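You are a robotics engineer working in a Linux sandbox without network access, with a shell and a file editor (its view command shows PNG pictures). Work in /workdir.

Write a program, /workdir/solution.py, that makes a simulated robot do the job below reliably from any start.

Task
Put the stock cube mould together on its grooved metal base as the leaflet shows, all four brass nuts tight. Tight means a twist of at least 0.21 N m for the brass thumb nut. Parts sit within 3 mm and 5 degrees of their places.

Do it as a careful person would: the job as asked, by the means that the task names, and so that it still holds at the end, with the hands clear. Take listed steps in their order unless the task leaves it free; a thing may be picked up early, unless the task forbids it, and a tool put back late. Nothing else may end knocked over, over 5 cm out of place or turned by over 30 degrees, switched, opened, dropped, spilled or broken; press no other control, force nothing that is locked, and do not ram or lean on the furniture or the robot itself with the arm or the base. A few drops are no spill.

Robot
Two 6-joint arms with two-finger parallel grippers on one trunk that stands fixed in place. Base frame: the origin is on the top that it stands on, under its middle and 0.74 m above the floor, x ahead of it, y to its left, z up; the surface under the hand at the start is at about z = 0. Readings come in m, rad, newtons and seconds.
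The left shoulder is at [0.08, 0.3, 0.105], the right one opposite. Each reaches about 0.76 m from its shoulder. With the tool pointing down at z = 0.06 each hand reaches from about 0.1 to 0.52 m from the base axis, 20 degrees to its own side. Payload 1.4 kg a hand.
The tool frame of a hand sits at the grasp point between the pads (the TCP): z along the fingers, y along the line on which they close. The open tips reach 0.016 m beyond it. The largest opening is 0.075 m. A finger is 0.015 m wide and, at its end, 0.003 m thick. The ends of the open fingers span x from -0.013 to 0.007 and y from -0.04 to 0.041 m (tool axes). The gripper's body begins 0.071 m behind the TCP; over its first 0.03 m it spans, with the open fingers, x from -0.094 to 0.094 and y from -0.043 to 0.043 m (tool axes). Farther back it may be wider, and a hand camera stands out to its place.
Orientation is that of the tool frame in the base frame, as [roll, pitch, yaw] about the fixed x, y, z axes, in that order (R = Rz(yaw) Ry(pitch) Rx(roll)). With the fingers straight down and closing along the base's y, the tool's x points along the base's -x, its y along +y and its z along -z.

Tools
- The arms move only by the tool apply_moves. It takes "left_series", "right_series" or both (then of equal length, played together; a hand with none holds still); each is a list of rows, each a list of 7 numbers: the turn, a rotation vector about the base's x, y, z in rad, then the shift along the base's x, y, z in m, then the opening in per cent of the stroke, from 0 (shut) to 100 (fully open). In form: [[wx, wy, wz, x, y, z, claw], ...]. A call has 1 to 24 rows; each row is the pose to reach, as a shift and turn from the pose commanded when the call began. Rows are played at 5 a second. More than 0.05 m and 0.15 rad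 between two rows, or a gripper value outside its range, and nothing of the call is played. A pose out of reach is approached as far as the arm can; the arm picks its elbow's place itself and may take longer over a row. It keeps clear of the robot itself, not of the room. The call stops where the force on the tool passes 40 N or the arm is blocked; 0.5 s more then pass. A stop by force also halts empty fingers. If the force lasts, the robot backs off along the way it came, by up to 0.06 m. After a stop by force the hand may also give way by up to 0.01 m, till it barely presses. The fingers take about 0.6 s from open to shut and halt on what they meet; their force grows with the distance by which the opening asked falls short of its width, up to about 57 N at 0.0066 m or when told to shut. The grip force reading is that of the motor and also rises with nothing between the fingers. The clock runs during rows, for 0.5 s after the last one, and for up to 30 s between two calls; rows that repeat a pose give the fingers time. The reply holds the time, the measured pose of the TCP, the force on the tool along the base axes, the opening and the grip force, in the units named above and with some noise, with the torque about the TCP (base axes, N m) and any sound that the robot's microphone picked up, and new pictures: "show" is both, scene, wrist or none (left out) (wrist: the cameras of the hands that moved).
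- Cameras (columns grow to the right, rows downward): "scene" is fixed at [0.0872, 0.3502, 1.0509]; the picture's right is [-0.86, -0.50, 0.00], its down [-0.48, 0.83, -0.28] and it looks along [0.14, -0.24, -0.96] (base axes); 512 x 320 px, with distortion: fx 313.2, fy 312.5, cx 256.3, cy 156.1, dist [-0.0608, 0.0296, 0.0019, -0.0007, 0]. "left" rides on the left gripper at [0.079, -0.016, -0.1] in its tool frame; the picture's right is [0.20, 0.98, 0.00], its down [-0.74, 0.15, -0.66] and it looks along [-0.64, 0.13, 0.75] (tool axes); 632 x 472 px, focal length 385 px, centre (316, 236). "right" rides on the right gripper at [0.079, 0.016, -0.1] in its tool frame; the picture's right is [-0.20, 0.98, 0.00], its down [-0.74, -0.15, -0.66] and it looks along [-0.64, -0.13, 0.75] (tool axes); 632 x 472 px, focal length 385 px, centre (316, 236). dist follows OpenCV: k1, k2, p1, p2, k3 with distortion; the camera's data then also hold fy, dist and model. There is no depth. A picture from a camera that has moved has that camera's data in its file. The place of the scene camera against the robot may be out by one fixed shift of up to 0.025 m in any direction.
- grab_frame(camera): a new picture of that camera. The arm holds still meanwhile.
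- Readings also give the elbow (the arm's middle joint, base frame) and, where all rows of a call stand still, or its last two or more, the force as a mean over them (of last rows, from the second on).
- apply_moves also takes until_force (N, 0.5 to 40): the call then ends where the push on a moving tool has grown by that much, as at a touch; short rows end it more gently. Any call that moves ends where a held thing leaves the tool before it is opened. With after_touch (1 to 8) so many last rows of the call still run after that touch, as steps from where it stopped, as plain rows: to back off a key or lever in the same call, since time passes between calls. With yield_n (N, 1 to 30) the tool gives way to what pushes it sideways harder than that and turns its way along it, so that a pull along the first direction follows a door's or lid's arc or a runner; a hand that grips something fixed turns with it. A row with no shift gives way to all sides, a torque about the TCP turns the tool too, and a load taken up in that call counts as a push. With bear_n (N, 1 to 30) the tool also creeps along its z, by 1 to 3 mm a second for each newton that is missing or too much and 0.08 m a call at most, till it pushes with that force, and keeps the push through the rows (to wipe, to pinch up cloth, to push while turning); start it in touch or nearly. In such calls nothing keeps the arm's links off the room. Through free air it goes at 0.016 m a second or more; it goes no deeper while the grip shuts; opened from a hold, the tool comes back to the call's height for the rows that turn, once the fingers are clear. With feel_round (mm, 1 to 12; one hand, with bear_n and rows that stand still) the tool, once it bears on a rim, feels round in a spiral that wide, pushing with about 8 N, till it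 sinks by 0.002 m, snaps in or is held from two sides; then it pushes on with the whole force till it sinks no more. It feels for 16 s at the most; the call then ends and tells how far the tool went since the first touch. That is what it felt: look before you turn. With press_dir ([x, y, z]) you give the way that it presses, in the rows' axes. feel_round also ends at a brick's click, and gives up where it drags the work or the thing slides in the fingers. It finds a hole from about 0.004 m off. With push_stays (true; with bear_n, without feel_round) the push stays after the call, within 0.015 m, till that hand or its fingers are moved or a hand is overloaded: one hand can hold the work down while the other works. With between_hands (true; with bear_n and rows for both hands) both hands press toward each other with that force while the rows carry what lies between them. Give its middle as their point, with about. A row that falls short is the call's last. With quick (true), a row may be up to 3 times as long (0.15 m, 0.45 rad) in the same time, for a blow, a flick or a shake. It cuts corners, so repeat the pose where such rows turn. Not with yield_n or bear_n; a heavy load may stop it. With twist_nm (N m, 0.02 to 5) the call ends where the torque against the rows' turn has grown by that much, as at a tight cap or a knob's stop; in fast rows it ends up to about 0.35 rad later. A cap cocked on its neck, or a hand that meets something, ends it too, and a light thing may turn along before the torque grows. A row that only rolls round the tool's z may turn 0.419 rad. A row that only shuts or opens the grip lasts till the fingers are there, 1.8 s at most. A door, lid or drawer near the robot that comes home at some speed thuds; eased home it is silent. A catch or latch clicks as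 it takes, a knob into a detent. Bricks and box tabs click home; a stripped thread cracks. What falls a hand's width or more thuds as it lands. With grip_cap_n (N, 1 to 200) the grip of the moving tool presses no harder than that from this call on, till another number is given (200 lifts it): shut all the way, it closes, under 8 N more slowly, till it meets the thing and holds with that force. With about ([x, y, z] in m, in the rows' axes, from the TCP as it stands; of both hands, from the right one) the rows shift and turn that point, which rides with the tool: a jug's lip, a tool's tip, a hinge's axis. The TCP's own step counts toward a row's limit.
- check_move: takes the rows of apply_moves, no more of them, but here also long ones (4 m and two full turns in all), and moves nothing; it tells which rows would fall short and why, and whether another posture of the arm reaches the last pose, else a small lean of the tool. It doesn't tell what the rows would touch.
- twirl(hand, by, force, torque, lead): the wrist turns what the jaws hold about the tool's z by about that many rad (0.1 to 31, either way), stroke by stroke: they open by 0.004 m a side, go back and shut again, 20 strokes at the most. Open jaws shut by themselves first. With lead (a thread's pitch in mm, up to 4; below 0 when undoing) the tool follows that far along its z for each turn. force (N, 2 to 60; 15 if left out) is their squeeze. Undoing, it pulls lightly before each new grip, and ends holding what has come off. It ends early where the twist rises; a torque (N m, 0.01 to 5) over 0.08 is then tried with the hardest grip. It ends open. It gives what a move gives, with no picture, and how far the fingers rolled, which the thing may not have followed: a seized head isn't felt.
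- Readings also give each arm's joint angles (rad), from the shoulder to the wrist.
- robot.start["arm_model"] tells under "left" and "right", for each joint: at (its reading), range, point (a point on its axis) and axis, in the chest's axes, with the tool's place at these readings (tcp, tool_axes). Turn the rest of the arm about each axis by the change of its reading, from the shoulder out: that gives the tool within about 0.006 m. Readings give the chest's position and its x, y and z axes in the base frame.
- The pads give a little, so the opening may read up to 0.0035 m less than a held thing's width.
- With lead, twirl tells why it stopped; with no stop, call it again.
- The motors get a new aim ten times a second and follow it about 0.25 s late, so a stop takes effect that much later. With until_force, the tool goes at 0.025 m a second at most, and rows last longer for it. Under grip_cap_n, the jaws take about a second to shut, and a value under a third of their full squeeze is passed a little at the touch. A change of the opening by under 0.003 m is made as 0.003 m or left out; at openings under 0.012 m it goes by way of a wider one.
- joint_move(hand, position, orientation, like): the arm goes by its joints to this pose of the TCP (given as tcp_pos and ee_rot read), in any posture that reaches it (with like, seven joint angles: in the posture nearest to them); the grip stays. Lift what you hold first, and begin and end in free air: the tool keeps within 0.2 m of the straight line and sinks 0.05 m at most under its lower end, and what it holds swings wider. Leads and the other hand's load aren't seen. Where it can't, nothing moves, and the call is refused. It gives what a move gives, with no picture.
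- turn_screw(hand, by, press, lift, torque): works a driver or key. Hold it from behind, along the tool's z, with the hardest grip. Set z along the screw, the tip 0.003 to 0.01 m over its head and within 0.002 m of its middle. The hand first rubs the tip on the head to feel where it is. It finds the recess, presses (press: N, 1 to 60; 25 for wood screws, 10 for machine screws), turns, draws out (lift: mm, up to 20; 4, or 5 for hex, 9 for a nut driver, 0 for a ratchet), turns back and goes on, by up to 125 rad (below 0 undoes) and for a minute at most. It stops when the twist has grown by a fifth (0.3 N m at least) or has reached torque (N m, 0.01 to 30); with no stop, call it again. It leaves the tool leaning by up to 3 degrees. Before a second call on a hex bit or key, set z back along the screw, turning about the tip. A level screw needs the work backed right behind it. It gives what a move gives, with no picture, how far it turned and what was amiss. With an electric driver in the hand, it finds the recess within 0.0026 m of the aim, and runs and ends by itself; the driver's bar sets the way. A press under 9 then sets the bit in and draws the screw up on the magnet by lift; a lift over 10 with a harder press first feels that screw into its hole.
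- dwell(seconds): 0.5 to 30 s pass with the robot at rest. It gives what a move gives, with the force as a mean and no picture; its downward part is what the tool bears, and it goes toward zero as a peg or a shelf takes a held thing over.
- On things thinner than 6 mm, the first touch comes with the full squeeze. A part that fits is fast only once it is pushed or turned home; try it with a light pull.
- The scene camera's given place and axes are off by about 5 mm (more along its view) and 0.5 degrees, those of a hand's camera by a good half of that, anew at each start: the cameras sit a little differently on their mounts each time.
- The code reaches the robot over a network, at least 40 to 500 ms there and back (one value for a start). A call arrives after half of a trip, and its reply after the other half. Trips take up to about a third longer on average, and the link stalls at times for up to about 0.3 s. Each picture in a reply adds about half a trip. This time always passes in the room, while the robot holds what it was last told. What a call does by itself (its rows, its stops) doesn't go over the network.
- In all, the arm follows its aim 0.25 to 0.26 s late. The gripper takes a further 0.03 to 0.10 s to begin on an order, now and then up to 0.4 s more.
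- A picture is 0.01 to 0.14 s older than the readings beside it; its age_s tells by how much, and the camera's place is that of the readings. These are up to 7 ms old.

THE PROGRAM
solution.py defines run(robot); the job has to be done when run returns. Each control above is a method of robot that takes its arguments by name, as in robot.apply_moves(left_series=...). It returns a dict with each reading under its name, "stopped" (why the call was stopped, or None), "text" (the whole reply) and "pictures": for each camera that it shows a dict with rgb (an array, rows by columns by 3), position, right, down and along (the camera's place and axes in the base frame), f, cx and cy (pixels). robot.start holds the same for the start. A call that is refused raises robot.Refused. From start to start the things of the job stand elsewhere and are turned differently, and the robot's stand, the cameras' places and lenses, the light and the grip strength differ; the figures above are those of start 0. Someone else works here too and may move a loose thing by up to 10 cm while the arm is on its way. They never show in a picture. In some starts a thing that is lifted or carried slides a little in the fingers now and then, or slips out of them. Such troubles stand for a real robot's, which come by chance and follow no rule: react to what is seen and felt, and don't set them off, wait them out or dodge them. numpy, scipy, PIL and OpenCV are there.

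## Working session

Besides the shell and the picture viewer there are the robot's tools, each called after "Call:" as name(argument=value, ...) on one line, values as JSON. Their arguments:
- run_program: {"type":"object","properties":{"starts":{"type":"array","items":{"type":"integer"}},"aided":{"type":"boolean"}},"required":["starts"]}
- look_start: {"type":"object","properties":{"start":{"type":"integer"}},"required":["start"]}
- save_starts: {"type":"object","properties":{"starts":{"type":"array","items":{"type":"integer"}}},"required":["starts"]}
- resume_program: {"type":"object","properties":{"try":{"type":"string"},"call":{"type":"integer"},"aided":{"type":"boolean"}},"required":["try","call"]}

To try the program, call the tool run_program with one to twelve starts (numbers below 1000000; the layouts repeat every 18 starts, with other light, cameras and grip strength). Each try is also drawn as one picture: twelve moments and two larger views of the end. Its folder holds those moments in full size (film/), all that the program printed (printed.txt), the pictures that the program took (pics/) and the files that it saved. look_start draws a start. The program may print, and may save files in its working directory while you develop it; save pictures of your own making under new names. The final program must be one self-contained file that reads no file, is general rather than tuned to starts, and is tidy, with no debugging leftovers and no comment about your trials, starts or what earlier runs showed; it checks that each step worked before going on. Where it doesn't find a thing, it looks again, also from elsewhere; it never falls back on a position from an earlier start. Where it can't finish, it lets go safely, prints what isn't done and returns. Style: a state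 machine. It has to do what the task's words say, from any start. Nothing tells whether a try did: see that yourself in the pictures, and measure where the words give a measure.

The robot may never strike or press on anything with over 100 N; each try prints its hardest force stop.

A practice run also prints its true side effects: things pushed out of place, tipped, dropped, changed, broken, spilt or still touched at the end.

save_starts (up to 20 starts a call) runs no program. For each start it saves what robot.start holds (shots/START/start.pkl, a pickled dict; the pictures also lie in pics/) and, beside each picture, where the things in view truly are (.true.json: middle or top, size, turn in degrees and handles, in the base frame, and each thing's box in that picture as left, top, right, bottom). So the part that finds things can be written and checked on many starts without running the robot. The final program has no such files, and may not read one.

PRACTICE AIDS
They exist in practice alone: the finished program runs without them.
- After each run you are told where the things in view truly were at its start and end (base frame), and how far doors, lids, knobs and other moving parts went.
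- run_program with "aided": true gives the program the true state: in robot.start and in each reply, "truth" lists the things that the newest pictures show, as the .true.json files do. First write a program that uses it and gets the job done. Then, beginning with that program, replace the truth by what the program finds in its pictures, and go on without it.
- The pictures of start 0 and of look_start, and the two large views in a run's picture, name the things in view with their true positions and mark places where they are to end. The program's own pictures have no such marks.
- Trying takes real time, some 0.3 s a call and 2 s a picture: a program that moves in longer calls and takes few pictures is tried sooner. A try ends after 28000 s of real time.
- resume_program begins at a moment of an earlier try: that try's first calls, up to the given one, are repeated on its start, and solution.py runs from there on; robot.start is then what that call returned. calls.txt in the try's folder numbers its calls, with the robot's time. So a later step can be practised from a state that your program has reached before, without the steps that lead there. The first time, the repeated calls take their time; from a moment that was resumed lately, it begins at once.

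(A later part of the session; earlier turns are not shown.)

Call:
run_program(starts=[310,311,312,313,314,316,319,321,322,323,306,307])

```text
start 310: the program ran to its end; ended at 1873 s after 1104 calls; force stops 0; side effects: none; picture: runs/029_start310/film.png
truly, at the start (base frame, m): mould base middle [0.381, -0.075, 0.039], turned -96.0 degrees; long slat middle [0.21, 0.207, 0.025], turned -103.0 degrees; long slat middle [0.239, 0.2, 0.025], turned -103.0 degrees; long slat middle [0.268, 0.194, 0.025], turned -103.0 degrees; long slat middle [0.297, 0.187, 0.025], turned -103.0 degrees; cross slat middle [0.434, 0.276, 0.021], turned 4.0 degrees; cross slat middle [0.436, 0.244, 0.021], turned 4.0 degrees; cross slat middle [0.438, 0.213, 0.021], turned 4.0 degrees; cross slat middle [0.44, 0.181, 0.021], turned 4.0 degrees; cross slat middle [0.442, 0.149, 0.021], turned 4.0 degrees; cross slat middle [0.444, 0.117, 0.021], turned 4.0 degrees; mould lid middle [0.436, -0.331, 0.018], turned -75.0 degrees; clamp bar middle [0.237, -0.338, 0.006], turned -87.0 degrees; clamp bar middle [0.3, -0.368, 0.006], turned -85.0 degrees; brass thumb nut middle [0.168, -0.183, 0.008], turned 141.0 degrees; brass thumb nut middle [0.097, -0.433, 0.008], turned 80.0 degrees
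truly, at the end (base frame, m): mould base middle [0.382, -0.075, 0.039], turned -96.0 degrees; mould lid middle [0.382, -0.075, 0.058], turned 84.0 degrees; clamp bar middle [0.387, -0.015, 0.06], turned -6.0 degrees; clamp bar middle [0.375, -0.134, 0.06], turned -6.0 degrees; brass thumb nut middle [0.455, -0.142, 0.074], turned 40.0 degrees; brass thumb nut middle [0.467, -0.023, 0.074], turned 104.0 degrees; brass thumb nut middle [0.308, -0.007, 0.074], turned 71.0 degrees; brass thumb nut middle [0.296, -0.127, 0.074], turned 104.0 degrees; handle post middle [0.193, -0.79, 0.056], turned -90.0 degrees; thumb knob middle [0.133, -0.79, 0.023], turned -90.0 degrees; peg board middle [0.163, -0.79, 0.015], turned -90.0 degrees; sesame oil cruet middle [0.123, -0.872, 0.044], turned -90.0 degrees; slat holder middle [0.252, 0.197, 0.008], turned -104.0 degrees; pepper shaker middle [0.196, -0.872, 0.038], turned -90.0 degrees
The mould is together and its four nuts are tight.

start 311: the program ran to its end; ended at 1529 s after 957 calls; force stops 0; side effects: none; picture: runs/029_start311/film.png
truly, at the start (base frame, m): mould base middle [0.326, 0.222, 0.039], turned -88.0 degrees; long slat middle [0.202, 0.47, 0.025], turned -66.0 degrees; long slat middle [0.229, 0.482, 0.025], turned -66.0 degrees; long slat middle [0.257, 0.494, 0.025], turned -66.0 degrees; long slat middle [0.284, 0.506, 0.025], turned -66.0 degrees; cross slat middle [0.445, 0.574, 0.021], turned 15.0 degrees; cross slat middle [0.453, 0.543, 0.021], turned 15.0 degrees; cross slat middle [0.461, 0.512, 0.021], turned 15.0 degrees; cross slat middle [0.47, 0.482, 0.021], turned 15.0 degrees; cross slat middle [0.478, 0.451, 0.021], turned 15.0 degrees; cross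 slat middle [0.487, 0.42, 0.021], turned 15.0 degrees; mould lid middle [0.456, -0.008, 0.018], turned -90.0 degrees; clamp bar middle [0.351, -0.047, 0.006], turned -89.0 degrees; clamp bar middle [0.208, -0.026, 0.006], turned 166.0 degrees; brass thumb nut middle [0.226, 0.044, 0.008], turned -119.0 degrees; brass thumb nut middle [0.107, 0.153, 0.008], turned -117.0 degrees
truly, at the end (base frame, m): mould base middle [0.326, 0.222, 0.039], turned -88.0 degrees; cross slat middle [0.325, 0.267, 0.034], turned 2.0 degrees; cross slat middle [0.326, 0.237, 0.034], turned 2.0 degrees; cross slat middle [0.327, 0.207, 0.034], turned 2.0 degrees; mould lid middle [0.325, 0.223, 0.058], turned -88.0 degrees; clamp bar middle [0.328, 0.161, 0.06], turned 3.0 degrees; clamp bar middle [0.323, 0.282, 0.06], turned -178.0 degrees; brass thumb nut middle [0.249, 0.159, 0.074], turned -89.0 degrees; brass thumb nut middle [0.244, 0.279, 0.074], turned 172.0 degrees; brass thumb nut middle [0.409, 0.165, 0.074], turned 27.0 degrees; brass thumb nut middle [0.404, 0.285, 0.074], turned -11.0 degrees; handle post middle [0.193, -0.49, 0.056], turned -90.0 degrees; sesame oil cruet middle [0.123, -0.572, 0.044], turned -90.0 degrees; pepper shaker middle [0.196, -0.572, 0.038], turned -90.0 degrees; peg board middle [0.163, -0.49, 0.015], turned -90.0 degrees; salt shaker middle [0.123, -0.645, 0.038], turned -90.0 degrees
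The mould is together and its four nuts are tight.

start 312: the program ran to its end; ended at 1612 s after 1000 calls; force stops 0; side effects: none; picture: runs/029_start312/film.png
truly, at the start (base frame, m): mould base middle [0.388, -0.183, 0.039], turned -89.0 degrees; long slat middle [0.138, -0.01, 0.025], turned -106.0 degrees; long slat middle [0.167, -0.018, 0.025], turned -106.0 degrees; long slat middle [0.196, -0.027, 0.025], turned -106.0 degrees; long slat middle [0.225, -0.035, 0.025], turned -106.0 degrees; cross slat middle [0.447, 0.17, 0.021], turned 5.0 degrees; cross slat middle [0.449, 0.139, 0.021], turned 5.0 degrees; cross slat middle [0.452, 0.107, 0.021], turned 5.0 degrees; cross slat middle [0.455, 0.075, 0.021], turned 5.0 degrees; cross slat middle [0.458, 0.044, 0.021], turned 5.0 degrees; cross slat middle [0.461, 0.012, 0.021], turned 5.0 degrees; mould lid middle [0.453, -0.435, 0.018], turned -90.0 degrees; clamp bar middle [0.338, -0.435, 0.006], turned -94.0 degrees; clamp bar middle [0.288, -0.452, 0.006], turned -92.0 degrees; brass thumb nut middle [0.232, -0.182, 0.008], turned -122.0 degrees; brass thumb nut middle [0.226, -0.435, 0.008], turned -44.0 degrees
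truly, at the end (base frame, m): mould base middle [0.387, -0.183, 0.039], turned -89.0 degrees; long slat middle [0.342, -0.183, 0.03], turned -89.0 degrees; long slat middle [0.372, -0.183, 0.03], turned -89.0 degrees; long slat middle [0.432, -0.183, 0.03], turned 91.0 degrees; long slat middle [0.402, -0.183, 0.03], turned -89.0 degrees; cross slat middle [0.387, -0.138, 0.034], turned -179.0 degrees; cross slat middle [0.386, -0.108, 0.034], turned 1.0 degrees; cross slat middle [0.387, -0.168, 0.034], turned 1.0 degrees; cross slat middle [0.387, -0.198, 0.034], turned 1.0 degrees; cross slat middle [0.388, -0.228, 0.034], turned 1.0 degrees; mould lid middle [0.387, -0.183, 0.058], turned 91.0 degrees; clamp bar middle [0.389, -0.243, 0.06], turned 1.0 degrees; clamp bar middle [0.388, -0.124, 0.06], turned 1.0 degrees; brass thumb nut middle [0.307, -0.124, 0.074], turned -150.0 degrees; brass thumb nut middle [0.308, -0.244, 0.074], turned -163.0 degrees; brass thumb nut middle [0.468, -0.243, 0.074], turned -35.0 degrees
The mould is together and its four nuts are tight.

start 313: the program ran to its end; ended at 1897 s after 982 calls; force stops 0; side effects: none; picture: runs/029_start313/film.png
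truly, at the start (base frame, m): mould base middle [0.39, -0.193, 0.039], turned -97.0 degrees; long slat middle [0.16, 0.068, 0.025], turned -97.0 degrees; long slat middle [0.19, 0.065, 0.025], turned -97.0 degrees; long slat middle [0.22, 0.061, 0.025], turned -97.0 degrees; long slat middle [0.25, 0.058, 0.025], turned -97.0 degrees; cross slat middle [0.465, 0.166, 0.021], turned 17.0 degrees; cross slat middle [0.474, 0.136, 0.021], turned 17.0 degrees; cross slat middle [0.483, 0.105, 0.021], turned 17.0 degrees; cross slat middle [0.493, 0.075, 0.021], turned 17.0 degrees; cross slat middle [0.502, 0.045, 0.021], turned 17.0 degrees; cross slat middle [0.511, 0.014, 0.021], turned 17.0 degrees; mould lid middle [0.402, -0.46, 0.018], turned -81.0 degrees; clamp bar middle [0.154, -0.241, 0.006], turned -86.0 degrees; clamp bar middle [0.285, -0.441, 0.006], turned -90.0 degrees; brass thumb nut middle [0.224, -0.207, 0.008], turned 120.0 degrees; brass thumb nut middle [0.163, -0.44, 0.008], turned -103.0 degrees
truly, at the end (base frame, m): mould base middle [0.39, -0.194, 0.039], turned -97.0 degrees; long slat middle [0.346, -0.189, 0.03], turned -97.0 degrees; cross slat middle [0.395, -0.149, 0.034], turned -6.0 degrees; cross slat middle [0.392, -0.179, 0.034], turned -6.0 degrees; mould lid middle [0.389, -0.194, 0.059], turned 84.0 degrees; clamp bar middle [0.397, -0.134, 0.06], turned -7.0 degrees; clamp bar middle [0.383, -0.253, 0.06], turned -7.0 degrees; brass thumb nut middle [0.463, -0.262, 0.074], turned 91.0 degrees; brass thumb nut middle [0.476, -0.143, 0.074], turned -165.0 degrees; brass thumb nut middle [0.304, -0.244, 0.074], turned -133.0 degrees; brass thumb nut middle [0.317, -0.125, 0.074], turned 117.0 degrees; handle post middle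 [0.193, -0.89, 0.056], turned -90.0 degrees; thumb knob middle [0.133, -0.89, 0.023], turned -90.0 degrees; peg board middle [0.163, -0.89, 0.015], turned -90.0 degrees
fit: the cross slat doesn't go home
The mould is together and its four nuts are tight.

start 314: the program ran to its end; ended at 1705 s after 1051 calls; force stops 0; side effects: none; picture: runs/029_start314/film.png
truly, at the start (base frame, m): mould base middle [0.307, 0.084, 0.039], turned -87.0 degrees; long slat middle [0.155, 0.33, 0.025], turned -78.0 degrees; long slat middle [0.185, 0.336, 0.025], turned -78.0 degrees; long slat middle [0.214, 0.342, 0.025], turned -78.0 degrees; long slat middle [0.243, 0.348, 0.025], turned -78.0 degrees; cross slat middle [0.4, 0.402, 0.021], turned 11.0 degrees; cross slat middle [0.406, 0.371, 0.021], turned 11.0 degrees; cross slat middle [0.412, 0.34, 0.021], turned 11.0 degrees; cross slat middle [0.418, 0.309, 0.021], turned 11.0 degrees; cross slat middle [0.424, 0.277, 0.021], turned 11.0 degrees; cross slat middle [0.43, 0.246, 0.021], turned 11.0 degrees; mould lid middle [0.403, -0.185, 0.018], turned -90.0 degrees; clamp bar middle [0.303, -0.174, 0.006], turned -90.0 degrees; clamp bar middle [0.168, -0.162, 0.006], turned -9.0 degrees; slat holder middle [0.415, 0.324, 0.008], turned 11.0 degrees; slat holder middle [0.199, 0.339, 0.008], turned -78.0 degrees
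truly, at the end (base frame, m): mould base middle [0.307, 0.084, 0.039], turned -87.0 degrees; mould lid middle [0.307, 0.082, 0.059], turned -88.0 degrees; clamp bar middle [0.31, 0.024, 0.06], turned -177.0 degrees; clamp bar middle [0.304, 0.144, 0.06], turned 2.0 degrees; brass thumb nut middle [0.385, 0.147, 0.074], turned 50.0 degrees; handle post middle [0.143, -0.64, 0.056], turned -90.0 degrees; thumb knob middle [0.083, -0.64, 0.023], turned -90.0 degrees; peg board middle [0.113, -0.64, 0.015], turned -90.0 degrees; pepper shaker middle [0.146, -0.722, 0.038], turned -90.0 degrees; sesame oil cruet middle [0.073, -0.722, 0.044], turned -90.0 degrees; slat holder middle [0.198, 0.338, 0.008], turned -78.0 degrees; rice vinegar cruet middle [0.146, -0.795, 0.044], turned -90.0 degrees; salt shaker middle [0.073, -0.795, 0.038], turned -90.0 degrees; cruet stand middle [0.268, -0.76, 0.063], turned -90.0 degrees; slat holder middle [0.414, 0.325, 0.008], turned 11.0 degrees
screw: the left arm has met something
The mould is together and its four nuts are tight.

start 316: the program ran to its end; ended at 2400 s after 1357 calls; force stops 0; side effects: none; picture: runs/029_start316/film.png
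truly, at the start (base frame, m): mould base middle [0.381, -0.094, 0.039], turned -103.0 degrees; long slat middle [0.22, 0.188, 0.025], turned -92.0 degrees; long slat middle [0.25, 0.187, 0.025], turned -92.0 degrees; long slat middle [0.28, 0.186, 0.025], turned -92.0 degrees; long slat middle [0.31, 0.186, 0.025], turned -92.0 degrees; cross slat middle [0.534, 0.257, 0.021], turned -26.0 degrees; cross slat middle [0.52, 0.229, 0.021], turned -26.0 degrees; cross slat middle [0.506, 0.2, 0.021], turned -26.0 degrees; cross slat middle [0.492, 0.171, 0.021], turned -26.0 degrees; cross slat middle [0.478, 0.143, 0.021], turned -26.0 degrees; cross slat middle [0.464, 0.114, 0.021], turned -26.0 degrees; mould lid middle [0.46, -0.367, 0.018], turned -88.0 degrees; clamp bar middle [0.352, -0.336, 0.006], turned -91.0 degrees; clamp bar middle [0.125, -0.471, 0.006], turned -116.0 degrees; brass thumb nut middle [0.337, -0.509, 0.008], turned -134.0 degrees; brass thumb nut middle [0.23, -0.129, 0.008], turned 83.0 degrees
truly, at the end (base frame, m): mould base middle [0.381, -0.094, 0.039], turned -103.0 degrees; mould lid middle [0.381, -0.095, 0.058], turned 77.0 degrees; clamp bar middle [0.368, -0.152, 0.06], turned -13.0 degrees; clamp bar middle [0.394, -0.035, 0.06], turned -13.0 degrees; brass thumb nut middle [0.317, -0.017, 0.074], turned -144.0 degrees; brass thumb nut middle [0.446, -0.17, 0.074], turned 89.0 degrees; brass thumb nut middle [0.29, -0.134, 0.074], turned 45.0 degrees; brass thumb nut middle [0.473, -0.053, 0.074], turned -56.0 degrees; handle post middle [0.193, -0.79, 0.056], turned -90.0 degrees; thumb knob middle [0.133, -0.79, 0.023], turned -90.0 degrees; peg board middle [0.163, -0.79, 0.015], turned -90.0 degrees; sesame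 oil cruet middle [0.123, -0.872, 0.044], turned -90.0 degrees; slat holder middle [0.262, 0.187, 0.008], turned -92.0 degrees; pepper shaker middle [0.196, -0.872, 0.038], turned -90.0 degrees
screw: right arm: stopped in row 3 (right hand): the held thing left the tool; the commanded pose is now the measured one
screw: right arm: stopped in row 5 (right hand): the held thing left the tool; the commanded pose is now the measured one
screw: right arm: stopped in row 5 (right hand): the held thing left the tool; the commanded pose is now the measured one
The mould is together and its four nuts are tight.

start 319: the program ran to its end; ended at 1116 s after 555 calls; force stops 0; side effects: none; picture: runs/029_start319/film.png
truly, at the start (base frame, m): mould base middle [0.226, 0.073, 0.039], turned -4.0 degrees; long slat middle [0.183, 0.331, 0.025], turned -74.0 degrees; long slat middle [0.212, 0.339, 0.025], turned -74.0 degrees; long slat middle [0.24, 0.347, 0.025], turned -74.0 degrees; long slat middle [0.269, 0.355, 0.025], turned -74.0 degrees; cross slat middle [0.404, 0.383, 0.021], turned 3.0 degrees; cross slat middle [0.406, 0.351, 0.021], turned 3.0 degrees; cross slat middle [0.407, 0.319, 0.021], turned 3.0 degrees; cross slat middle [0.409, 0.287, 0.021], turned 3.0 degrees; cross slat middle [0.41, 0.256, 0.021], turned 3.0 degrees; cross slat middle [0.412, 0.224, 0.021], turned 3.0 degrees; mould lid middle [0.401, -0.191, 0.018], turned -91.0 degrees; clamp bar middle [0.289, -0.193, 0.006], turned -92.0 degrees; clamp bar middle [0.204, -0.14, 0.006], turned -86.0 degrees; brass thumb nut middle [0.021, -0.178, 0.008], turned 179.0 degrees; brass thumb nut middle [0.454, -0.033, 0.008], turned 136.0 degrees
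truly, at the end (base frame, m): mould base middle [0.226, 0.073, 0.039], turned -4.0 degrees; cross slat middle [0.271, 0.07, 0.034], turned -94.0 degrees; cross slat middle [0.211, 0.074, 0.034], turned -94.0 degrees; cross slat middle [0.181, 0.076, 0.034], turned -94.0 degrees; cross slat middle [0.241, 0.072, 0.034], turned -94.0 degrees; mould lid middle [0.225, 0.073, 0.059], turned -3.0 degrees; clamp bar middle [0.167, 0.077, 0.06], turned -94.0 degrees; clamp bar middle [0.286, 0.069, 0.06], turned -94.0 degrees; brass thumb nut middle [0.021, -0.178, 0.008], turned 179.0 degrees; brass thumb nut middle [0.281, -0.01, 0.081], turned 152.0 degrees; brass thumb nut middle [0.161, -0.003, 0.081], turned 102.0 degrees; brass thumb nut middle [0.291, 0.149, 0.081], turned -38.0 degrees; handle post middle [0.143, -0.64, 0.056], turned -90.0 degrees; thumb knob middle [0.083, -0.64, 0.023], turned -90.0 degrees; peg board middle [0.113, -0.64, 0.015], turned -90.0 degrees; sesame oil cruet middle [0.073, -0.722, 0.044], turned -90.0 degrees
carry: right arm: stopped in row 4 (right hand): the held thing left the tool; the commanded pose is now the measured one
pick: left arm: row 21 (row 21: the arm would meet the robot's body; short by 0.036 m and 0.105 rad)
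pick: right arm: row 5 (row 5: the arm would meet the robot's body; short by 0.009 m and 0.052 rad)
pick: right arm: row 2 (row 2: the arm would meet the robot's body; short by 0.024 m and 0.122 rad)
pick: left arm: row 20 (row 20: the arm would meet the robot's body; short by 0.012 m and 0.035 rad)
pick: left arm: row 1 (row 1: the arm would meet the robot's body; short by 0.01 m and 0.017 rad)
pick: left arm: row 1 (row 1: the arm would meet the robot's body; short by 0.011 m and 0.017 rad)
pick: left arm: row 1 (row 1: the arm would meet the robot's body; short by 0.011 m and 0.017 rad)
pick: left arm: row 1 (row 1: the arm would meet the robot's body; short by 0.012 m and 0.017 rad)
pick: left arm: row 1 (row 1: the arm would meet the robot's body; short by 0.011 m and 0.017 rad)
pick: left arm: row 1 (row 1: the arm would meet the robot's body; short by 0.011 m and 0.017 rad)
pick: left arm: row 1 (row 1: the arm would meet the robot's body; short by 0.011 m and 0.017 rad)
pick: left arm: row 1 (row 1: the arm would meet the robot's body; short by 0.011 m and 0.017 rad)
pick: left arm: row 1 (row 1: the arm would meet the robot's body; short by 0.011 m and 0.017 rad)
clear: left arm: row 1 (row 1: the arm would meet the robot's body; short by 0.011 m and 0.017 rad)
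Not done: 1 x nut not in place, 4 x nut not tight

start 321: the program ran to its end; ended at 1914 s after 995 calls; force stops 0; side effects: none; picture: runs/029_start321/film.png
truly, at the start (base frame, m): mould base middle [0.368, 0.11, 0.039], turned -90.0 degrees; long slat middle [0.231, 0.359, 0.025], turned -74.0 degrees; long slat middle [0.26, 0.367, 0.025], turned -74.0 degrees; long slat middle [0.288, 0.376, 0.025], turned -74.0 degrees; long slat middle [0.317, 0.384, 0.025], turned -74.0 degrees; cross slat middle [0.46, 0.457, 0.021], turned 13.0 degrees; cross slat middle [0.467, 0.426, 0.021], turned 13.0 degrees; cross slat middle [0.474, 0.395, 0.021], turned 13.0 degrees; cross slat middle [0.481, 0.364, 0.021], turned 13.0 degrees; cross slat middle [0.488, 0.333, 0.021], turned 13.0 degrees; cross slat middle [0.495, 0.302, 0.021], turned 13.0 degrees; mould lid middle [0.461, -0.136, 0.018], turned 90.0 degrees; clamp bar middle [0.349, -0.125, 0.006], turned -92.0 degrees; clamp bar middle [0.302, -0.15, 0.006], turned -90.0 degrees; brass thumb nut middle [0.508, 0.089, 0.008], turned 10.0 degrees; brass thumb nut middle [0.243, -0.235, 0.008], turned -139.0 degrees
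truly, at the end (base frame, m): mould base middle [0.368, 0.11, 0.039], turned -90.0 degrees; cross slat middle [0.368, 0.155, 0.034], turned 0.0 degrees; cross slat middle [0.368, 0.125, 0.034], turned 0.0 degrees; mould lid middle [0.367, 0.108, 0.058], turned 90.0 degrees; clamp bar middle [0.368, 0.05, 0.06], turned 0.0 degrees; clamp bar middle [0.368, 0.17, 0.06], turned 0.0 degrees; brass thumb nut middle [0.448, 0.17, 0.074], turned -149.0 degrees; brass thumb nut middle [0.448, 0.05, 0.074], turned -19.0 degrees; brass thumb nut middle [0.288, 0.05, 0.074], turned -74.0 degrees; brass thumb nut middle [0.288, 0.17, 0.074], turned -2.0 degrees; handle post middle [0.193, -0.59, 0.056], turned -90.0 degrees; thumb knob middle [0.133, -0.59, 0.023], turned -90.0 degrees; peg board middle [0.163, -0.59, 0.015], turned -90.0 degrees; sesame oil cruet middle [0.123, -0.672, 0.044], turned -90.0 degrees; pepper shaker middle [0.196, -0.672, 0.038], turned -90.0 degrees; salt shaker middle [0.123, -0.745, 0.038], turned -90.0 degrees
The mould is together and its four nuts are tight.

start 322: the program ran to its end; ended at 2458 s after 1245 calls; force stops 0; side effects: none; picture: runs/029_start322/film.png
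truly, at the start (base frame, m): mould base middle [0.397, -0.079, 0.039], turned -92.0 degrees; long slat middle [0.137, 0.146, 0.025], turned -106.0 degrees; long slat middle [0.166, 0.138, 0.025], turned -106.0 degrees; long slat middle [0.195, 0.13, 0.025], turned -106.0 degrees; long slat middle [0.224, 0.122, 0.025], turned -106.0 degrees; cross slat middle [0.489, 0.263, 0.021], turned -17.0 degrees; cross slat middle [0.48, 0.232, 0.021], turned -17.0 degrees; cross slat middle [0.47, 0.202, 0.021], turned -17.0 degrees; cross slat middle [0.46, 0.172, 0.021], turned -17.0 degrees; cross slat middle [0.451, 0.141, 0.021], turned -17.0 degrees; cross slat middle [0.441, 0.111, 0.021], turned -17.0 degrees; mould lid middle [0.451, -0.315, 0.018], turned -90.0 degrees; clamp bar middle [0.322, -0.331, 0.006], turned -66.0 degrees; clamp bar middle [0.276, -0.516, 0.006], turned -7.0 degrees; brass thumb nut middle [0.236, -0.301, 0.008], turned -68.0 degrees; brass thumb nut middle [0.246, -0.135, 0.008], turned -166.0 degrees
truly, at the end (base frame, m): mould base middle [0.396, -0.079, 0.039], turned -92.0 degrees; mould lid middle [0.397, -0.08, 0.058], turned 88.0 degrees; clamp bar middle [0.394, -0.139, 0.06], turned -2.0 degrees; clamp bar middle [0.398, -0.019, 0.06], turned -2.0 degrees; brass thumb nut middle [0.314, -0.136, 0.074], turned 56.0 degrees; brass thumb nut middle [0.319, -0.016, 0.074], turned 72.0 degrees; brass thumb nut middle [0.474, -0.142, 0.074], turned 113.0 degrees; brass thumb nut middle [0.478, -0.022, 0.074], turned -82.0 degrees; handle post middle [0.193, -0.79, 0.056], turned -90.0 degrees; thumb knob middle [0.133, -0.79, 0.023], turned -90.0 degrees; peg board middle [0.163, -0.79, 0.015], turned -90.0 degrees; sesame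 oil cruet middle [0.123, -0.872, 0.044], turned -90.0 degrees; pepper shaker middle [0.196, -0.872, 0.038], turned -90.0 degrees; slat holder middle [0.181, 0.134, 0.008], turned -105.0 degrees
screw: left arm: stopped in row 4 (left hand): the held thing left the tool; the commanded pose is now the measured one
The mould is together and its four nuts are tight.

start 323: the program ran to its end; ended at 2138 s after 1090 calls; force stops 0; side effects: none; picture: runs/029_start323/film.png
truly, at the start (base frame, m): mould base middle [0.399, -0.004, 0.039], turned -91.0 degrees; long slat middle [0.191, 0.238, 0.025], turned -87.0 degrees; long slat middle [0.221, 0.239, 0.025], turned -87.0 degrees; long slat middle [0.251, 0.241, 0.025], turned -87.0 degrees; long slat middle [0.281, 0.242, 0.025], turned -87.0 degrees; cross slat middle [0.462, 0.353, 0.021], turned -3.0 degrees; cross slat middle [0.46, 0.322, 0.021], turned -3.0 degrees; cross slat middle [0.459, 0.29, 0.021], turned -3.0 degrees; cross slat middle [0.457, 0.258, 0.021], turned -3.0 degrees; cross slat middle [0.455, 0.226, 0.021], turned -3.0 degrees; cross slat middle [0.454, 0.194, 0.021], turned -3.0 degrees; mould lid middle [0.44, -0.262, 0.018], turned -86.0 degrees; clamp bar middle [0.201, -0.369, 0.006], turned -125.0 degrees; clamp bar middle [0.272, 0.023, 0.006], turned -89.0 degrees; brass thumb nut middle [0.177, 0.05, 0.008], turned 85.0 degrees; brass thumb nut middle [0.164, -0.075, 0.008], turned 24.0 degrees
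truly, at the end (base frame, m): mould base middle [0.399, -0.004, 0.039], turned -91.0 degrees; mould lid middle [0.399, -0.004, 0.059], turned -91.0 degrees; clamp bar middle [0.398, -0.063, 0.06], turned 179.0 degrees; clamp bar middle [0.399, 0.057, 0.06], turned -1.0 degrees; brass thumb nut middle [0.32, 0.058, 0.074], turned 101.0 degrees; brass thumb nut middle [0.48, 0.055, 0.073], turned -164.0 degrees; brass thumb nut middle [0.478, -0.065, 0.073], turned 115.0 degrees; handle post middle [0.193, -0.69, 0.056], turned -90.0 degrees; thumb knob middle [0.133, -0.69, 0.023], turned -90.0 degrees; peg board middle [0.163, -0.69, 0.015], turned -90.0 degrees; sesame oil cruet middle [0.123, -0.772, 0.044], turned -90.0 degrees; pepper shaker middle [0.196, -0.772, 0.038], turned -90.0 degrees; slat holder middle [0.235, 0.24, 0.008], turned -87.0 degrees; salt shaker middle [0.123, -0.845, 0.038], turned -90.0 degrees; rice vinegar cruet middle [0.196, -0.845, 0.044], turned -90.0 degrees; cruet stand middle [0.318, -0.81, 0.063], turned -90.0 degrees
pick: the nut isn't where it was
The mould is together and its four nuts are tight.

start 306: the program ran to its end; ended at 1894 s after 1110 calls; force stops 0; side effects: none; picture: runs/029_start306/film.png
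truly, at the start (base frame, m): mould base middle [0.371, 0.114, 0.039], turned -95.0 degrees; long slat middle [0.19, 0.41, 0.025], turned -126.0 degrees; long slat middle [0.214, 0.392, 0.025], turned -126.0 degrees; long slat middle [0.238, 0.375, 0.025], turned -126.0 degrees; long slat middle [0.263, 0.357, 0.025], turned -126.0 degrees; cross slat middle [0.451, 0.484, 0.021], turned 2.0 degrees; cross slat middle [0.452, 0.452, 0.021], turned 2.0 degrees; cross slat middle [0.454, 0.421, 0.021], turned 2.0 degrees; cross slat middle [0.455, 0.389, 0.021], turned 2.0 degrees; cross slat middle [0.456, 0.357, 0.021], turned 2.0 degrees; cross slat middle [0.457, 0.325, 0.021], turned 2.0 degrees; mould lid middle [0.409, -0.16, 0.018], turned -89.0 degrees; clamp bar middle [0.272, -0.346, 0.006], turned -10.0 degrees; clamp bar middle [0.157, -0.202, 0.006], turned -84.0 degrees; brass thumb nut middle [0.508, 0.071, 0.008], turned -82.0 degrees; brass thumb nut middle [0.281, -0.148, 0.008], turned -86.0 degrees
truly, at the end (base frame, m): mould base middle [0.371, 0.114, 0.039], turned -95.0 degrees; mould lid middle [0.369, 0.114, 0.059], turned -95.0 degrees; clamp bar middle [0.375, 0.174, 0.06], turned -5.0 degrees; clamp bar middle [0.365, 0.054, 0.06], turned 175.0 degrees; brass thumb nut middle [0.445, 0.047, 0.074], turned -72.0 degrees; brass thumb nut middle [0.456, 0.167, 0.074], turned -133.0 degrees; brass thumb nut middle [0.296, 0.181, 0.074], turned 96.0 degrees; brass thumb nut middle [0.286, 0.061, 0.074], turned -89.0 degrees; handle post middle [0.193, -0.59, 0.056], turned -90.0 degrees; thumb knob middle [0.133, -0.59, 0.023], turned -90.0 degrees; peg board middle [0.163, -0.59, 0.015], turned -90.0 degrees; sesame oil cruet middle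 [0.123, -0.672, 0.044], turned -90.0 degrees; pepper shaker middle [0.196, -0.672, 0.038], turned -90.0 degrees; slat holder middle [0.226, 0.383, 0.008], turned -126.0 degrees; salt shaker middle [0.123, -0.745, 0.038], turned -90.0 degrees; rice vinegar cruet middle [0.196, -0.745, 0.044], turned -90.0 degrees
screw: the left arm has met something
The mould is together and its four nuts are tight.

start 307: the program ran to its end; ended at 1635 s after 920 calls; force stops 0; side effects: none; picture: runs/029_start307/film.png
truly, at the start (base frame, m): mould base middle [0.273, 0.11, 0.039], turned -80.0 degrees; long slat middle [0.253, 0.41, 0.025], turned -97.0 degrees; long slat middle [0.283, 0.406, 0.025], turned -97.0 degrees; long slat middle [0.313, 0.402, 0.025], turned -97.0 degrees; long slat middle [0.343, 0.398, 0.025], turned -97.0 degrees; cross slat middle [0.495, 0.466, 0.021], turned -10.0 degrees; cross slat middle [0.49, 0.434, 0.021], turned -10.0 degrees; cross slat middle [0.484, 0.403, 0.021], turned -10.0 degrees; cross slat middle [0.478, 0.372, 0.021], turned -10.0 degrees; cross slat middle [0.472, 0.341, 0.021], turned -10.0 degrees; cross slat middle [0.466, 0.309, 0.021], turned -10.0 degrees; mould lid middle [0.448, -0.138, 0.018], turned -88.0 degrees; clamp bar middle [0.303, -0.173, 0.006], turned -68.0 degrees; clamp bar middle [0.2, -0.197, 0.006], turned 87.0 degrees; brass thumb nut middle [0.428, 0.1, 0.008], turned 48.0 degrees; brass thumb nut middle [0.494, 0.019, 0.008], turned -141.0 degrees
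truly, at the end (base frame, m): mould base middle [0.273, 0.11, 0.039], turned -80.0 degrees; mould lid middle [0.273, 0.11, 0.059], turned -79.0 degrees; clamp bar middle [0.284, 0.051, 0.06], turned -169.0 degrees; clamp bar middle [0.262, 0.169, 0.06], turned -170.0 degrees; brass thumb nut middle [0.205, 0.037, 0.074], turned 48.0 degrees; brass thumb nut middle [0.341, 0.183, 0.075], turned 130.0 degrees; brass thumb nut middle [0.183, 0.155, 0.074], turned 51.0 degrees; brass thumb nut middle [0.362, 0.065, 0.075], turned -83.0 degrees; handle post middle [0.193, -0.59, 0.056], turned -90.0 degrees; thumb knob middle [0.133, -0.59, 0.023], turned -90.0 degrees; peg board middle [0.163, -0.59, 0.015], turned -90.0 degrees; sesame oil cruet middle [0.123, -0.672, 0.044], turned -90.0 degrees; pepper shaker middle [0.196, -0.672, 0.038], turned -90.0 degrees; salt shaker middle [0.123, -0.745, 0.038], turned -90.0 degrees; slat holder middle [0.297, 0.404, 0.008], turned -97.0 degrees; cruet stand middle [0.318, -0.71, 0.063], turned -90.0 degrees
The mould is together and its four nuts are tight.
```

View /workdir/runs/029_start319/film.png

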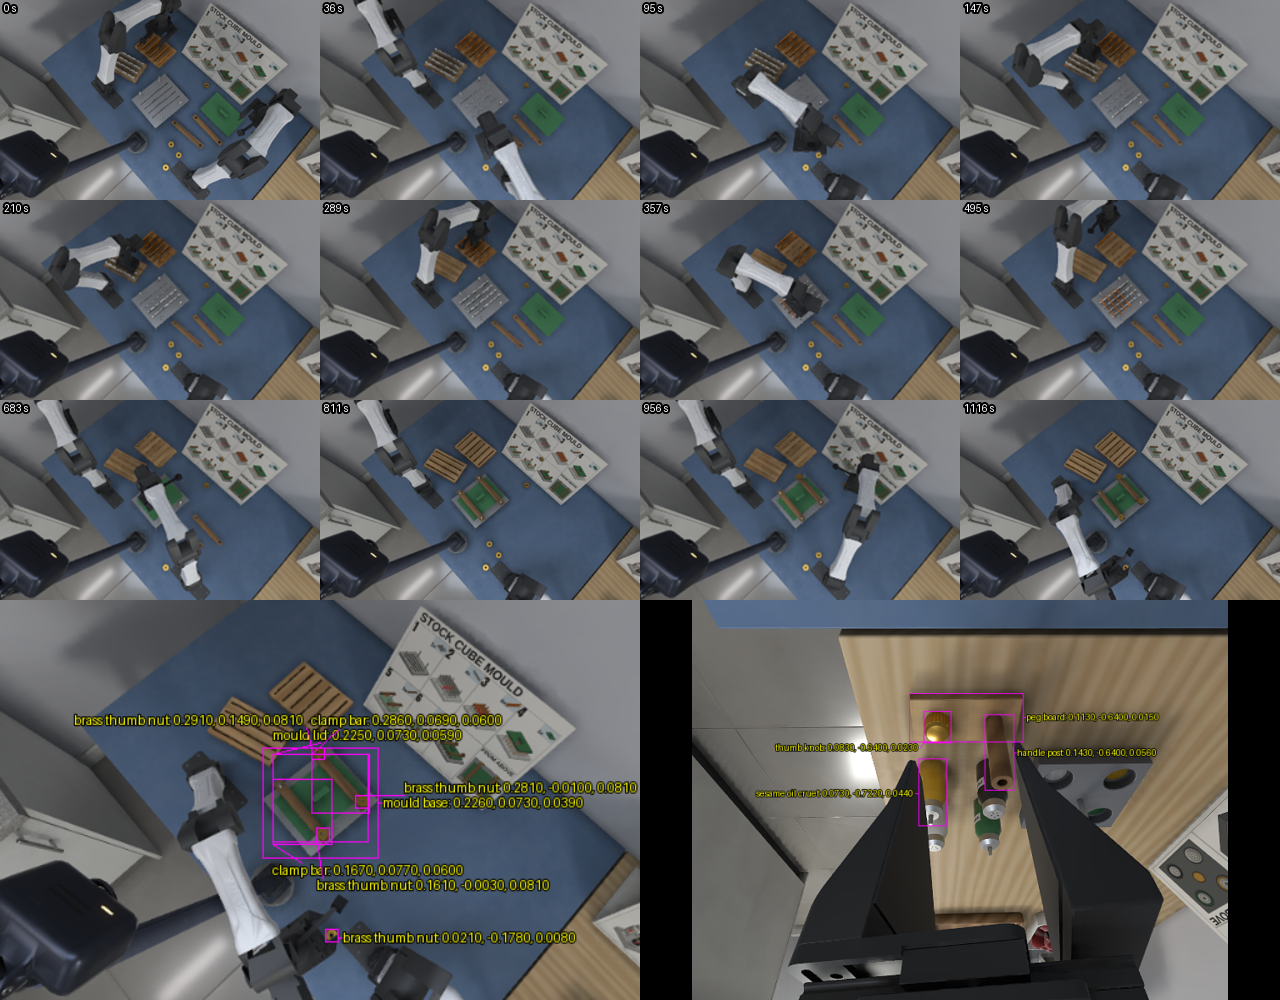

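```bash
cd /workdir; ls runs/029_start319 runs/029_start319/pics | head -30; wc -l runs/029_start319/calls.txt; tail -75 runs/029_start319/calls.txt | cut -c1-260
```

```text
runs/029_start319:
calls.txt
film
film.png
pics
printed.txt
solution.py

runs/029_start319/pics:
000_left.json
000_left.png
000_right.json
000_right.png
000_scene.json
000_scene.png
003_left.json
003_left.png
005_left.json
005_left.png
008_left.json
008_left.png
011_left.json
011_left.png
013_left.json
013_left.png
016_left.json
016_left.png
019_left.json
019_left.png
023_right.json
555 runs/029_start319/calls.txt
481 966.9 s apply_moves
482 968.9 s apply_moves
483 969.9 s apply_moves
484 971.5 s apply_moves
485 972.7 s apply_moves
486 973.8 s apply_moves
487 974.9 s apply_moves
488 976.5 s apply_moves
489 977.6 s apply_moves
490 979.2 s apply_moves
491 980.4 s apply_moves
492 981.5 s apply_moves
493 983.3 s apply_moves
494 984.7 s apply_moves
495 986.2 s apply_moves
496 987.3 s apply_moves
497 989.1 s check_move
498 989.5 s check_move
499 995.2 s apply_moves
500 996.3 s apply_moves
501 998.3 s apply_moves
502 999.4 s apply_moves
503 1001.4 s apply_moves
504 1002.4 s apply_moves
505 1004.6 s apply_moves
506 1006.3 s apply_moves
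507 1007.5 s apply_moves
508 1012.2 s apply_moves
509 1013.3 s apply_moves
510 1015.5 s apply_moves
511 1016.5 s apply_moves
512 1018.2 s apply_moves
513 1019.5 s apply_moves
514 1020.5 s apply_moves
515 1022.3 s apply_moves
516 1023.8 s apply_moves
517 1025.3 s apply_moves
518 1026.4 s apply_moves
519 1027.7 s check_move
520 1033.3 s apply_moves
521 1039.1 s apply_moves
522 1044.2 s apply_moves
523 1045.0 s check_move
524 1050.8 s apply_moves
525 1056.2 s apply_moves
526 1062.0 s apply_moves
527 1067.6 s apply_moves
528 1069.5 s apply_moves
529 1070.4 s check_move
530 1071.6 s apply_moves
531 1072.6 s check_move
532 1078.4 s apply_moves
533 1084.0 s apply_moves
534 1085.9 s apply_moves
535 1091.6 s apply_moves
536 1096.4 s apply_moves
537 1097.2 s check_move
538 1098.3 s apply_moves
539 1099.2 s check_move
540 1100.3 s apply_moves
541 1101.2 s check_move
542 1102.3 s apply_moves
543 1103.2 s check_move
544 1104.3 s apply_moves
545 1105.3 s check_move
546 1106.5 s apply_moves
547 1107.4 s check_move
548 1108.5 s apply_moves
549 1109.4 s check_move
550 1110.5 s apply_moves
551 1111.3 s check_move
552 1112.4 s apply_moves
553 1113.3 s check_move
554 1114.5 s apply_moves
555 1115.6 s apply_moves
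```

```bash
cd /workdir; cat src/60_plan.py
```

```text
# ----------------------------------------------------------------------------------------------
# Choosing the hand, the grip and the way
# ----------------------------------------------------------------------------------------------

TILTS = np.r_[0:0.65:0.1, -0.2, -0.4, -0.6]
YAWS = np.arange(12) * np.pi / 6
ON_ITS_SIDE = -EX * np.pi / 2
BEARABLE, FEASIBLE = 4.0, 8.0
STAND_OFF = 0.1


class Grip:
    """A way to hold a part. Tips is the pose of the finger tips on it, with z toward where the hand comes from."""

    def __init__(self, tips, tilt, width, opening, cost):
        self.tips, self.tilt, self.width, self.opening, self.cost = tips, tilt, width, opening, cost
        self.tool = tips @ tool_down((0, 0, 0), 0, tilt) @ flat(z=-FINGER_TIP)


def grips(tips, places, width, opening, cost=0.0, tilt_cost=0.5, advance=0.0):
    """Grips at places along a part, in all tilts. The tips advance with the tilt where the fingers must fit into a gap."""
    return [Grip(tips @ flat(place + advance * tilt), tilt, width, opening,
                 cost + max(tilt_cost * tilt, -2 * tilt) + 12 * abs(place)) for place in places for tilt in TILTS]


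def side_grips(kind, place, depth):
    """Grips across the height of a part that lies on its side. They take it by an end, to leave room for the other hand."""
    _, width, height = SHAPES[kind].size
    face = pose(turn(-ON_ITS_SIDE), (0, depth - width / 2, height / 2))
    return [grip for yaw in (0, np.pi) for grip in grips(face @ flat(yaw=yaw), (place,), height, height + 0.013, -12 * place, 1.5)]


GRIPS = {"long slat": grips(flat(z=0.020), (0, -0.03, 0.03, -0.06, 0.06), 0.005, 0.018),
         "cross slat": grips(flat(z=0.019), (-0.003, -0.033, 0.027), 0.005, 0.016, tilt_cost=1.2, advance=0.0115),
         "lid": grips(flat(z=0.016), (0,), 0.0155, 0.034) + grips(flat(z=0.016, yaw=np.pi / 2), (0,), 0.047, 0.064, 1.0),
         "bar": grips(flat(z=0.004), (0, -0.025, 0.025, -0.05, 0.05), 0.024, 0.040),
         "nut": grips(flat(z=0.005), (0,), 0.027, 0.042)}
SIDE_GRIPS = {"long slat": side_grips("long slat", 0.06, 0.0045), "cross slat": side_grips("cross slat", 0.052, 0.0045),
              "lid": [], "bar": side_grips("bar", 0.06, 0.016), "nut": []}
# The height over its seat at which each part is lined up.
GATES = {"long slat": 0.016, "cross slat": 0.034, "lid": 0.012, "bar": 0.030, "nut": 0.010}

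# A pose on the base or in a rack, or on the table if the parent is None. Seats are the places of the leaflet.
Target = collections.namedtuple("Target", "parent local seat")
# The grip fits the part once the part's frame is turned by spin. A meeting is the pose at which the other hand offers it.
Plan = collections.namedtuple("Plan", "cost hand part meeting grip spin target")
MEETINGS = [flat(x, y, 0.17, yaw) @ pose(turn(EX * roll), 0)
            for x, y, yaw, roll in itertools.product((0.2, 0.28), (-0.05, 0.05), YAWS, (-1.0, -0.6))]


def where(target):
    return target.local if target.parent is None else target.parent.pose() @ target.local


def cheapest(plans):
    return min(plans, key=lambda plan: plan.cost, default=None)


def upright(T):
    return flat(*T[:3, 3], yaw_of(T))


def attitude(part):
    """The pose in which a part is gripped; a slight lean is put down to the eye."""
    return upright(part.pose()) if part.seat is not None or tilt_of(part.pose()) < 0.06 else part.pose()


class Reach:
    """A hand on a part whose frame is turned by spin to suit it. The site is a target, a meeting, or None for where it is."""

    def __init__(self, hand, part, site, spin, tool, cost):
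        self.hand, self.part, self.site, self.spin, self.tool, self.cost = hand, part, site, spin, tool, cost

    def allowed(self):
        with contextlib.suppress(OutOfReach):
            return self.tool is None or self.hand.leeway(self.hand.solve(self.tool)[0]) > 0.03 or not self.hand.barred(self.tool)


class Planner:
    def __init__(self, belief, hands, room):
        self.belief, self.hands, self.room = belief, hands, room
        self.mishaps = []

    def strain(self, hand, T, rise, opening, part, margin=0.04):
        """The cost of working at a tool pose and a little above it: it grows near joint limits and obstacles."""
        if np.linalg.norm(T[:2, 3] - hand.chain.foot[:2]) > 0.66:
            return np.inf
        q, room = hand.solve(T)
        if room > margin:
            room = min(room, hand.solve(raised(T, rise))[1])
        if room <= margin:
            return np.inf
        outside = hand.points(opening)
        points = apply(T, outside)
        if points[:, 2].min() < -0.004:
            return np.inf
        gap, leeway = min(self.room.clearance(points, [part]), points[outside[:, 2] < -0.02, 2].min()), hand.leeway(q)
        if rise and leeway < 0.06:
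            leeway = min(leeway, hand.leeway(hand.solve(raised(T, 0.05))[0]))
        return 0.03 / room + max(np.exp(-gap / 0.004), 1 - gap / 0.0008) + 2.5 * np.exp(-leeway / 0.014)

    def aversion(self, hand, T):
        """The cost of going back to about where something went wrong."""
        twists = [twist_of(inverse(T) @ other) for culprit, other in self.mishaps if culprit is hand]
        return sum(1.5 * np.exp(-np.linalg.norm(twist[:3]) / 0.12 - np.linalg.norm(twist[3:]) / 0.6) for twist in twists)

    def reaches(self, part, sites, rise, ways):
        """For each way (a hand and a grip), the feasible reaches at some sites, which come with the part's pose there."""
        found = collections.defaultdict(list)
        for (hand, grip), (site, T) in itertools.product(ways, sites):
            round_from_above = part.kind == "nut" and np.sin(tilt_of(T)) < 0.3
            for spin in hand.heading_to(T) - yaw_of(T) + np.arange(-1.8, 1.9, 0.45) if round_from_above else (0.0, np.pi):
                tool = T @ flat(yaw=spin) @ grip.tool
                cost = self.strain(hand, tool, rise, grip.opening, part)
                if cost < FEASIBLE:
                    found[hand, grip].append(Reach(hand, part, site, spin, tool, cost + self.aversion(hand, tool)))
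        return found

    def picks(self, part, choice=None):
        if (hand := part.parent) not in self.hands:
            return self.reaches(part, [(None, attitude(part))], 0.02, itertools.product(self.hands, choice or GRIPS[part.kind]))
        if hand.grip in SIDE_GRIPS[part.kind] and not choice:
            return self.takeovers(part, hand, hand.grip)
        return {(hand, hand.grip): [Reach(hand, part, None, 0.0, None, 0.0)]}

    def takeovers(self, part, giver, hold):
        """The reaches with which the other hand can take a part from the giver, each hand staying on its own side."""
        ways = [(hand, grip) for hand in self.hands for grip in GRIPS[part.kind] if hand is not giver and grip.tips[0, 3] > 0.02]
        found = collections.defaultdict(list)
        for meeting in MEETINGS:
            offer = meeting @ hold.tool
            if offer[1, 2] * giver.outward < -0.3 and (cost := self.strain(giver, offer, 0.02, hold.opening, part, 0.1)) < 1:
                for way, reaches in self.reaches(part, [(meeting, meeting)], 0.04, ways).items():
                    for reach in reaches:
                        gap = np.linalg.norm(apply(reach.tool - offer, (-0.02, 0, -0.052))) - 0.145
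                        if gap > 0 and reach.hand.solve(shifted(reach.tool, STAND_OFF * meeting[:3, 2]))[1] > 0.04:
                            reach.cost += cost + np.exp(-gap / 0.015)
                            found[way].append(reach)
        return found

    def places(self, part, targets, ways=None):
        rise = GATES[part.kind] if targets[0].seat else 0.015
        ways = itertools.product(self.hands, GRIPS[part.kind]) if ways is None else ways
        return self.reaches(part, [(target, where(target)) for target in targets], rise, ways)

    @staticmethod
    def join(picks, places, limit=np.inf):
        """The cheapest plan with the same hand and grip at both ends, if there is one under a limit."""
        pairs = [(way[1].cost + pick.cost + place.cost, way, pick, place)
                 for way in picks for pick in picks[way] for place in places.get(way, ())]
        for cost, (hand, grip), pick, place in sorted(pairs, key=lambda pair: pair[0]):
            if cost < limit and pick.allowed and place.allowed:
                target = place.site._replace(local=place.site.local @ flat(yaw=place.spin))
                return Plan(cost, hand, pick.part, pick.site, grip, pick.spin, target)
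        return None

    def slots(self, part):
        """The empty slots that a part fits into."""
        racks = self.belief.known("long rack", part.kind.replace("slat", "rack")) if part.kind.endswith("slat") else []
        return [Target(rack, flat(0, y, RACK_FLOOR), False) for rack in racks for y in rack.shape.slots
                if all(other is rack or abs(y - other.local[1, 3]) > 0.01 for other in self.belief.family(rack))]

    def spots(self, part, yaws, lean=(0, 0, 0)):
        """Targets on the bare table for a part that leans by a turn, those between the arms first."""
        rest = pose(turn(lean), 0)
        rest = raised(rest, -apply(rest, [(0, 0, 0), *part.shape.edges[:, :3]])[:, 2].min())
        points = itertools.product(np.arange(0.14, 0.45, 0.03), np.arange(-0.36, 0.37, 0.03))
        for (x, y), yaw in itertools.product(sorted(points, key=lambda point: np.hypot(point[0] - 0.24, point[1])), yaws):
            if self.room.vacant(part, T := flat(x, y, 0, yaw) @ rest):
                yield Target(None, T, False)

    def stopovers(self, part):
        """Places where a part can be set down upright to be gripped anew."""
        return self.slots(part) if part.kind.endswith("slat") else self.spots(part, YAWS[:1 if part.kind == "nut" else 6])

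    def put_down(self, part, picks):
        """The cheapest plan to one of the first few places within reach. A nut is righted as far as the wrist can rock."""
        if not picks:
            return None
        _, grip = next(iter(picks))
        if grip in SIDE_GRIPS[part.kind]:
            targets = self.spots(part, YAWS, ON_ITS_SIDE)
        elif grip in GRIPS[part.kind]:
            targets = self.stopovers(part)
        else:
            leans = np.maximum(tilt_of(grip.tips) - np.array([1.25, 1.0, 0.6]), 0)
            targets = (target for lean in leans for target in itertools.islice(self.spots(part, YAWS, EY * lean), 300))
        plans = (self.join(picks, self.places(part, [target], picks)) for target in itertools.islice(targets, 1000))
        return cheapest(itertools.islice(filter(None, plans), 12))

    def plan(self, parts, seats):
        """The cheapest way to bring one of the parts to one of the seats, or to a stopover on the way."""
        picks, places = {part: self.picks(part) for part in parts}, self.places(parts[0], seats)
        parts = sorted(parts, key=lambda part: min((pick.cost for some in picks[part].values() for pick in some), default=np.inf))
        best, first = None, parts[0]
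        for part in parts[1:]:
            best = self.join(picks[part], places, best.cost if best else np.inf) or best
        best = self.route(first, picks[first], places, best) if picks[first] else None
        if best or first.parent in self.hands:
            return best
        return self.tumble(first) if first.kind == "nut" else self.salvage(first, places)

    def route(self, part, picks, places, best=None):
        """Improves on the best plan so far, if need be by way of a stopover."""
        best = self.join(picks, places, best.cost if best else np.inf) or best
        if best is None or best.cost > BEARABLE:
            for count, stop in enumerate(itertools.islice(self.stopovers(part), 60)):
                there, limit = self.places(part, [stop]), best.cost - 1 if best else np.inf
                first = self.join(picks, there, limit)
                if first and (second := self.join(there, places, limit - first.cost)):
                    best = first._replace(cost=first.cost + second.cost + 1)
                if best and count >= 10:
                    break
        return best

    def salvage(self, part, places):
        """A plan to pick up a part that lies on its side: for the other hand to take over, or else to lay it between the arms."""
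        picks, plans, tried = self.picks(part, SIDE_GRIPS[part.kind]), [], collections.Counter()
        options = [(grip.cost + reach.cost, hand, grip, reach) for (hand, grip), reaches in picks.items() for reach in reaches]
        for cost, hand, grip, reach in sorted(options, key=lambda option: option[0]):
            tried[hand] += 1
            if tried[hand] <= (4 if plans else 8) and reach.allowed:
                if rest := self.route(part, self.takeovers(part, hand, grip), places):
                    plans.append(Plan(cost + rest.cost, hand, part, None, grip, reach.spin, rest.target))
        return cheapest(plans) or self.put_down(part, picks)

    def tumble(self, nut):
        """A plan to set a fallen nut down turned toward upright. Its y has to be level."""
        tips = flat(z=0.011) @ pose(turn(-EY * tilt_of(nut.pose())), 0) @ flat(z=-0.004)
        choice = [grip for yaw in (0, np.pi) for grip in grips(tips @ flat(yaw=yaw), (0,), 0.027, 0.042)]
        return self.put_down(nut, self.picks(nut, choice))

    def aside(self, part):
        """A plan to set a held part down anywhere safe."""
        return self.put_down(part, self.picks(part, [part.parent.grip]))

    def strokes(self, nut):
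        """The hand, its grip and the run of yaws (clockwise) that turn a nut on its stud farthest at a time."""
        options = []
        for hand, grip in itertools.product(self.hands, GRIPS["nut"]):
            run, heading = [], hand.heading_to(nut.pose())
            cost = 2.5 * abs(grip.tilt) + self.aversion(hand, flat(*nut.pose()[:3, 3], heading) @ grip.tool)
            for yaw in heading + np.arange(2.4, -2.41, -0.1):
                fine = self.strain(hand, flat(*nut.pose()[:3, 3], yaw) @ grip.tool, 0.003, grip.opening, nut, 0.07) < 0.9
                run = run + [yaw] if fine else []
                if len(run) > 6:
                    options.append((min(0.1 * len(run), 3.3) - cost - 0.01 * abs(len(run) - 33), hand, grip, np.array(run)))
        if not options:
            raise Setback("no hand can turn this nut")
        return max(options, key=lambda option: option[0])[1:]
```

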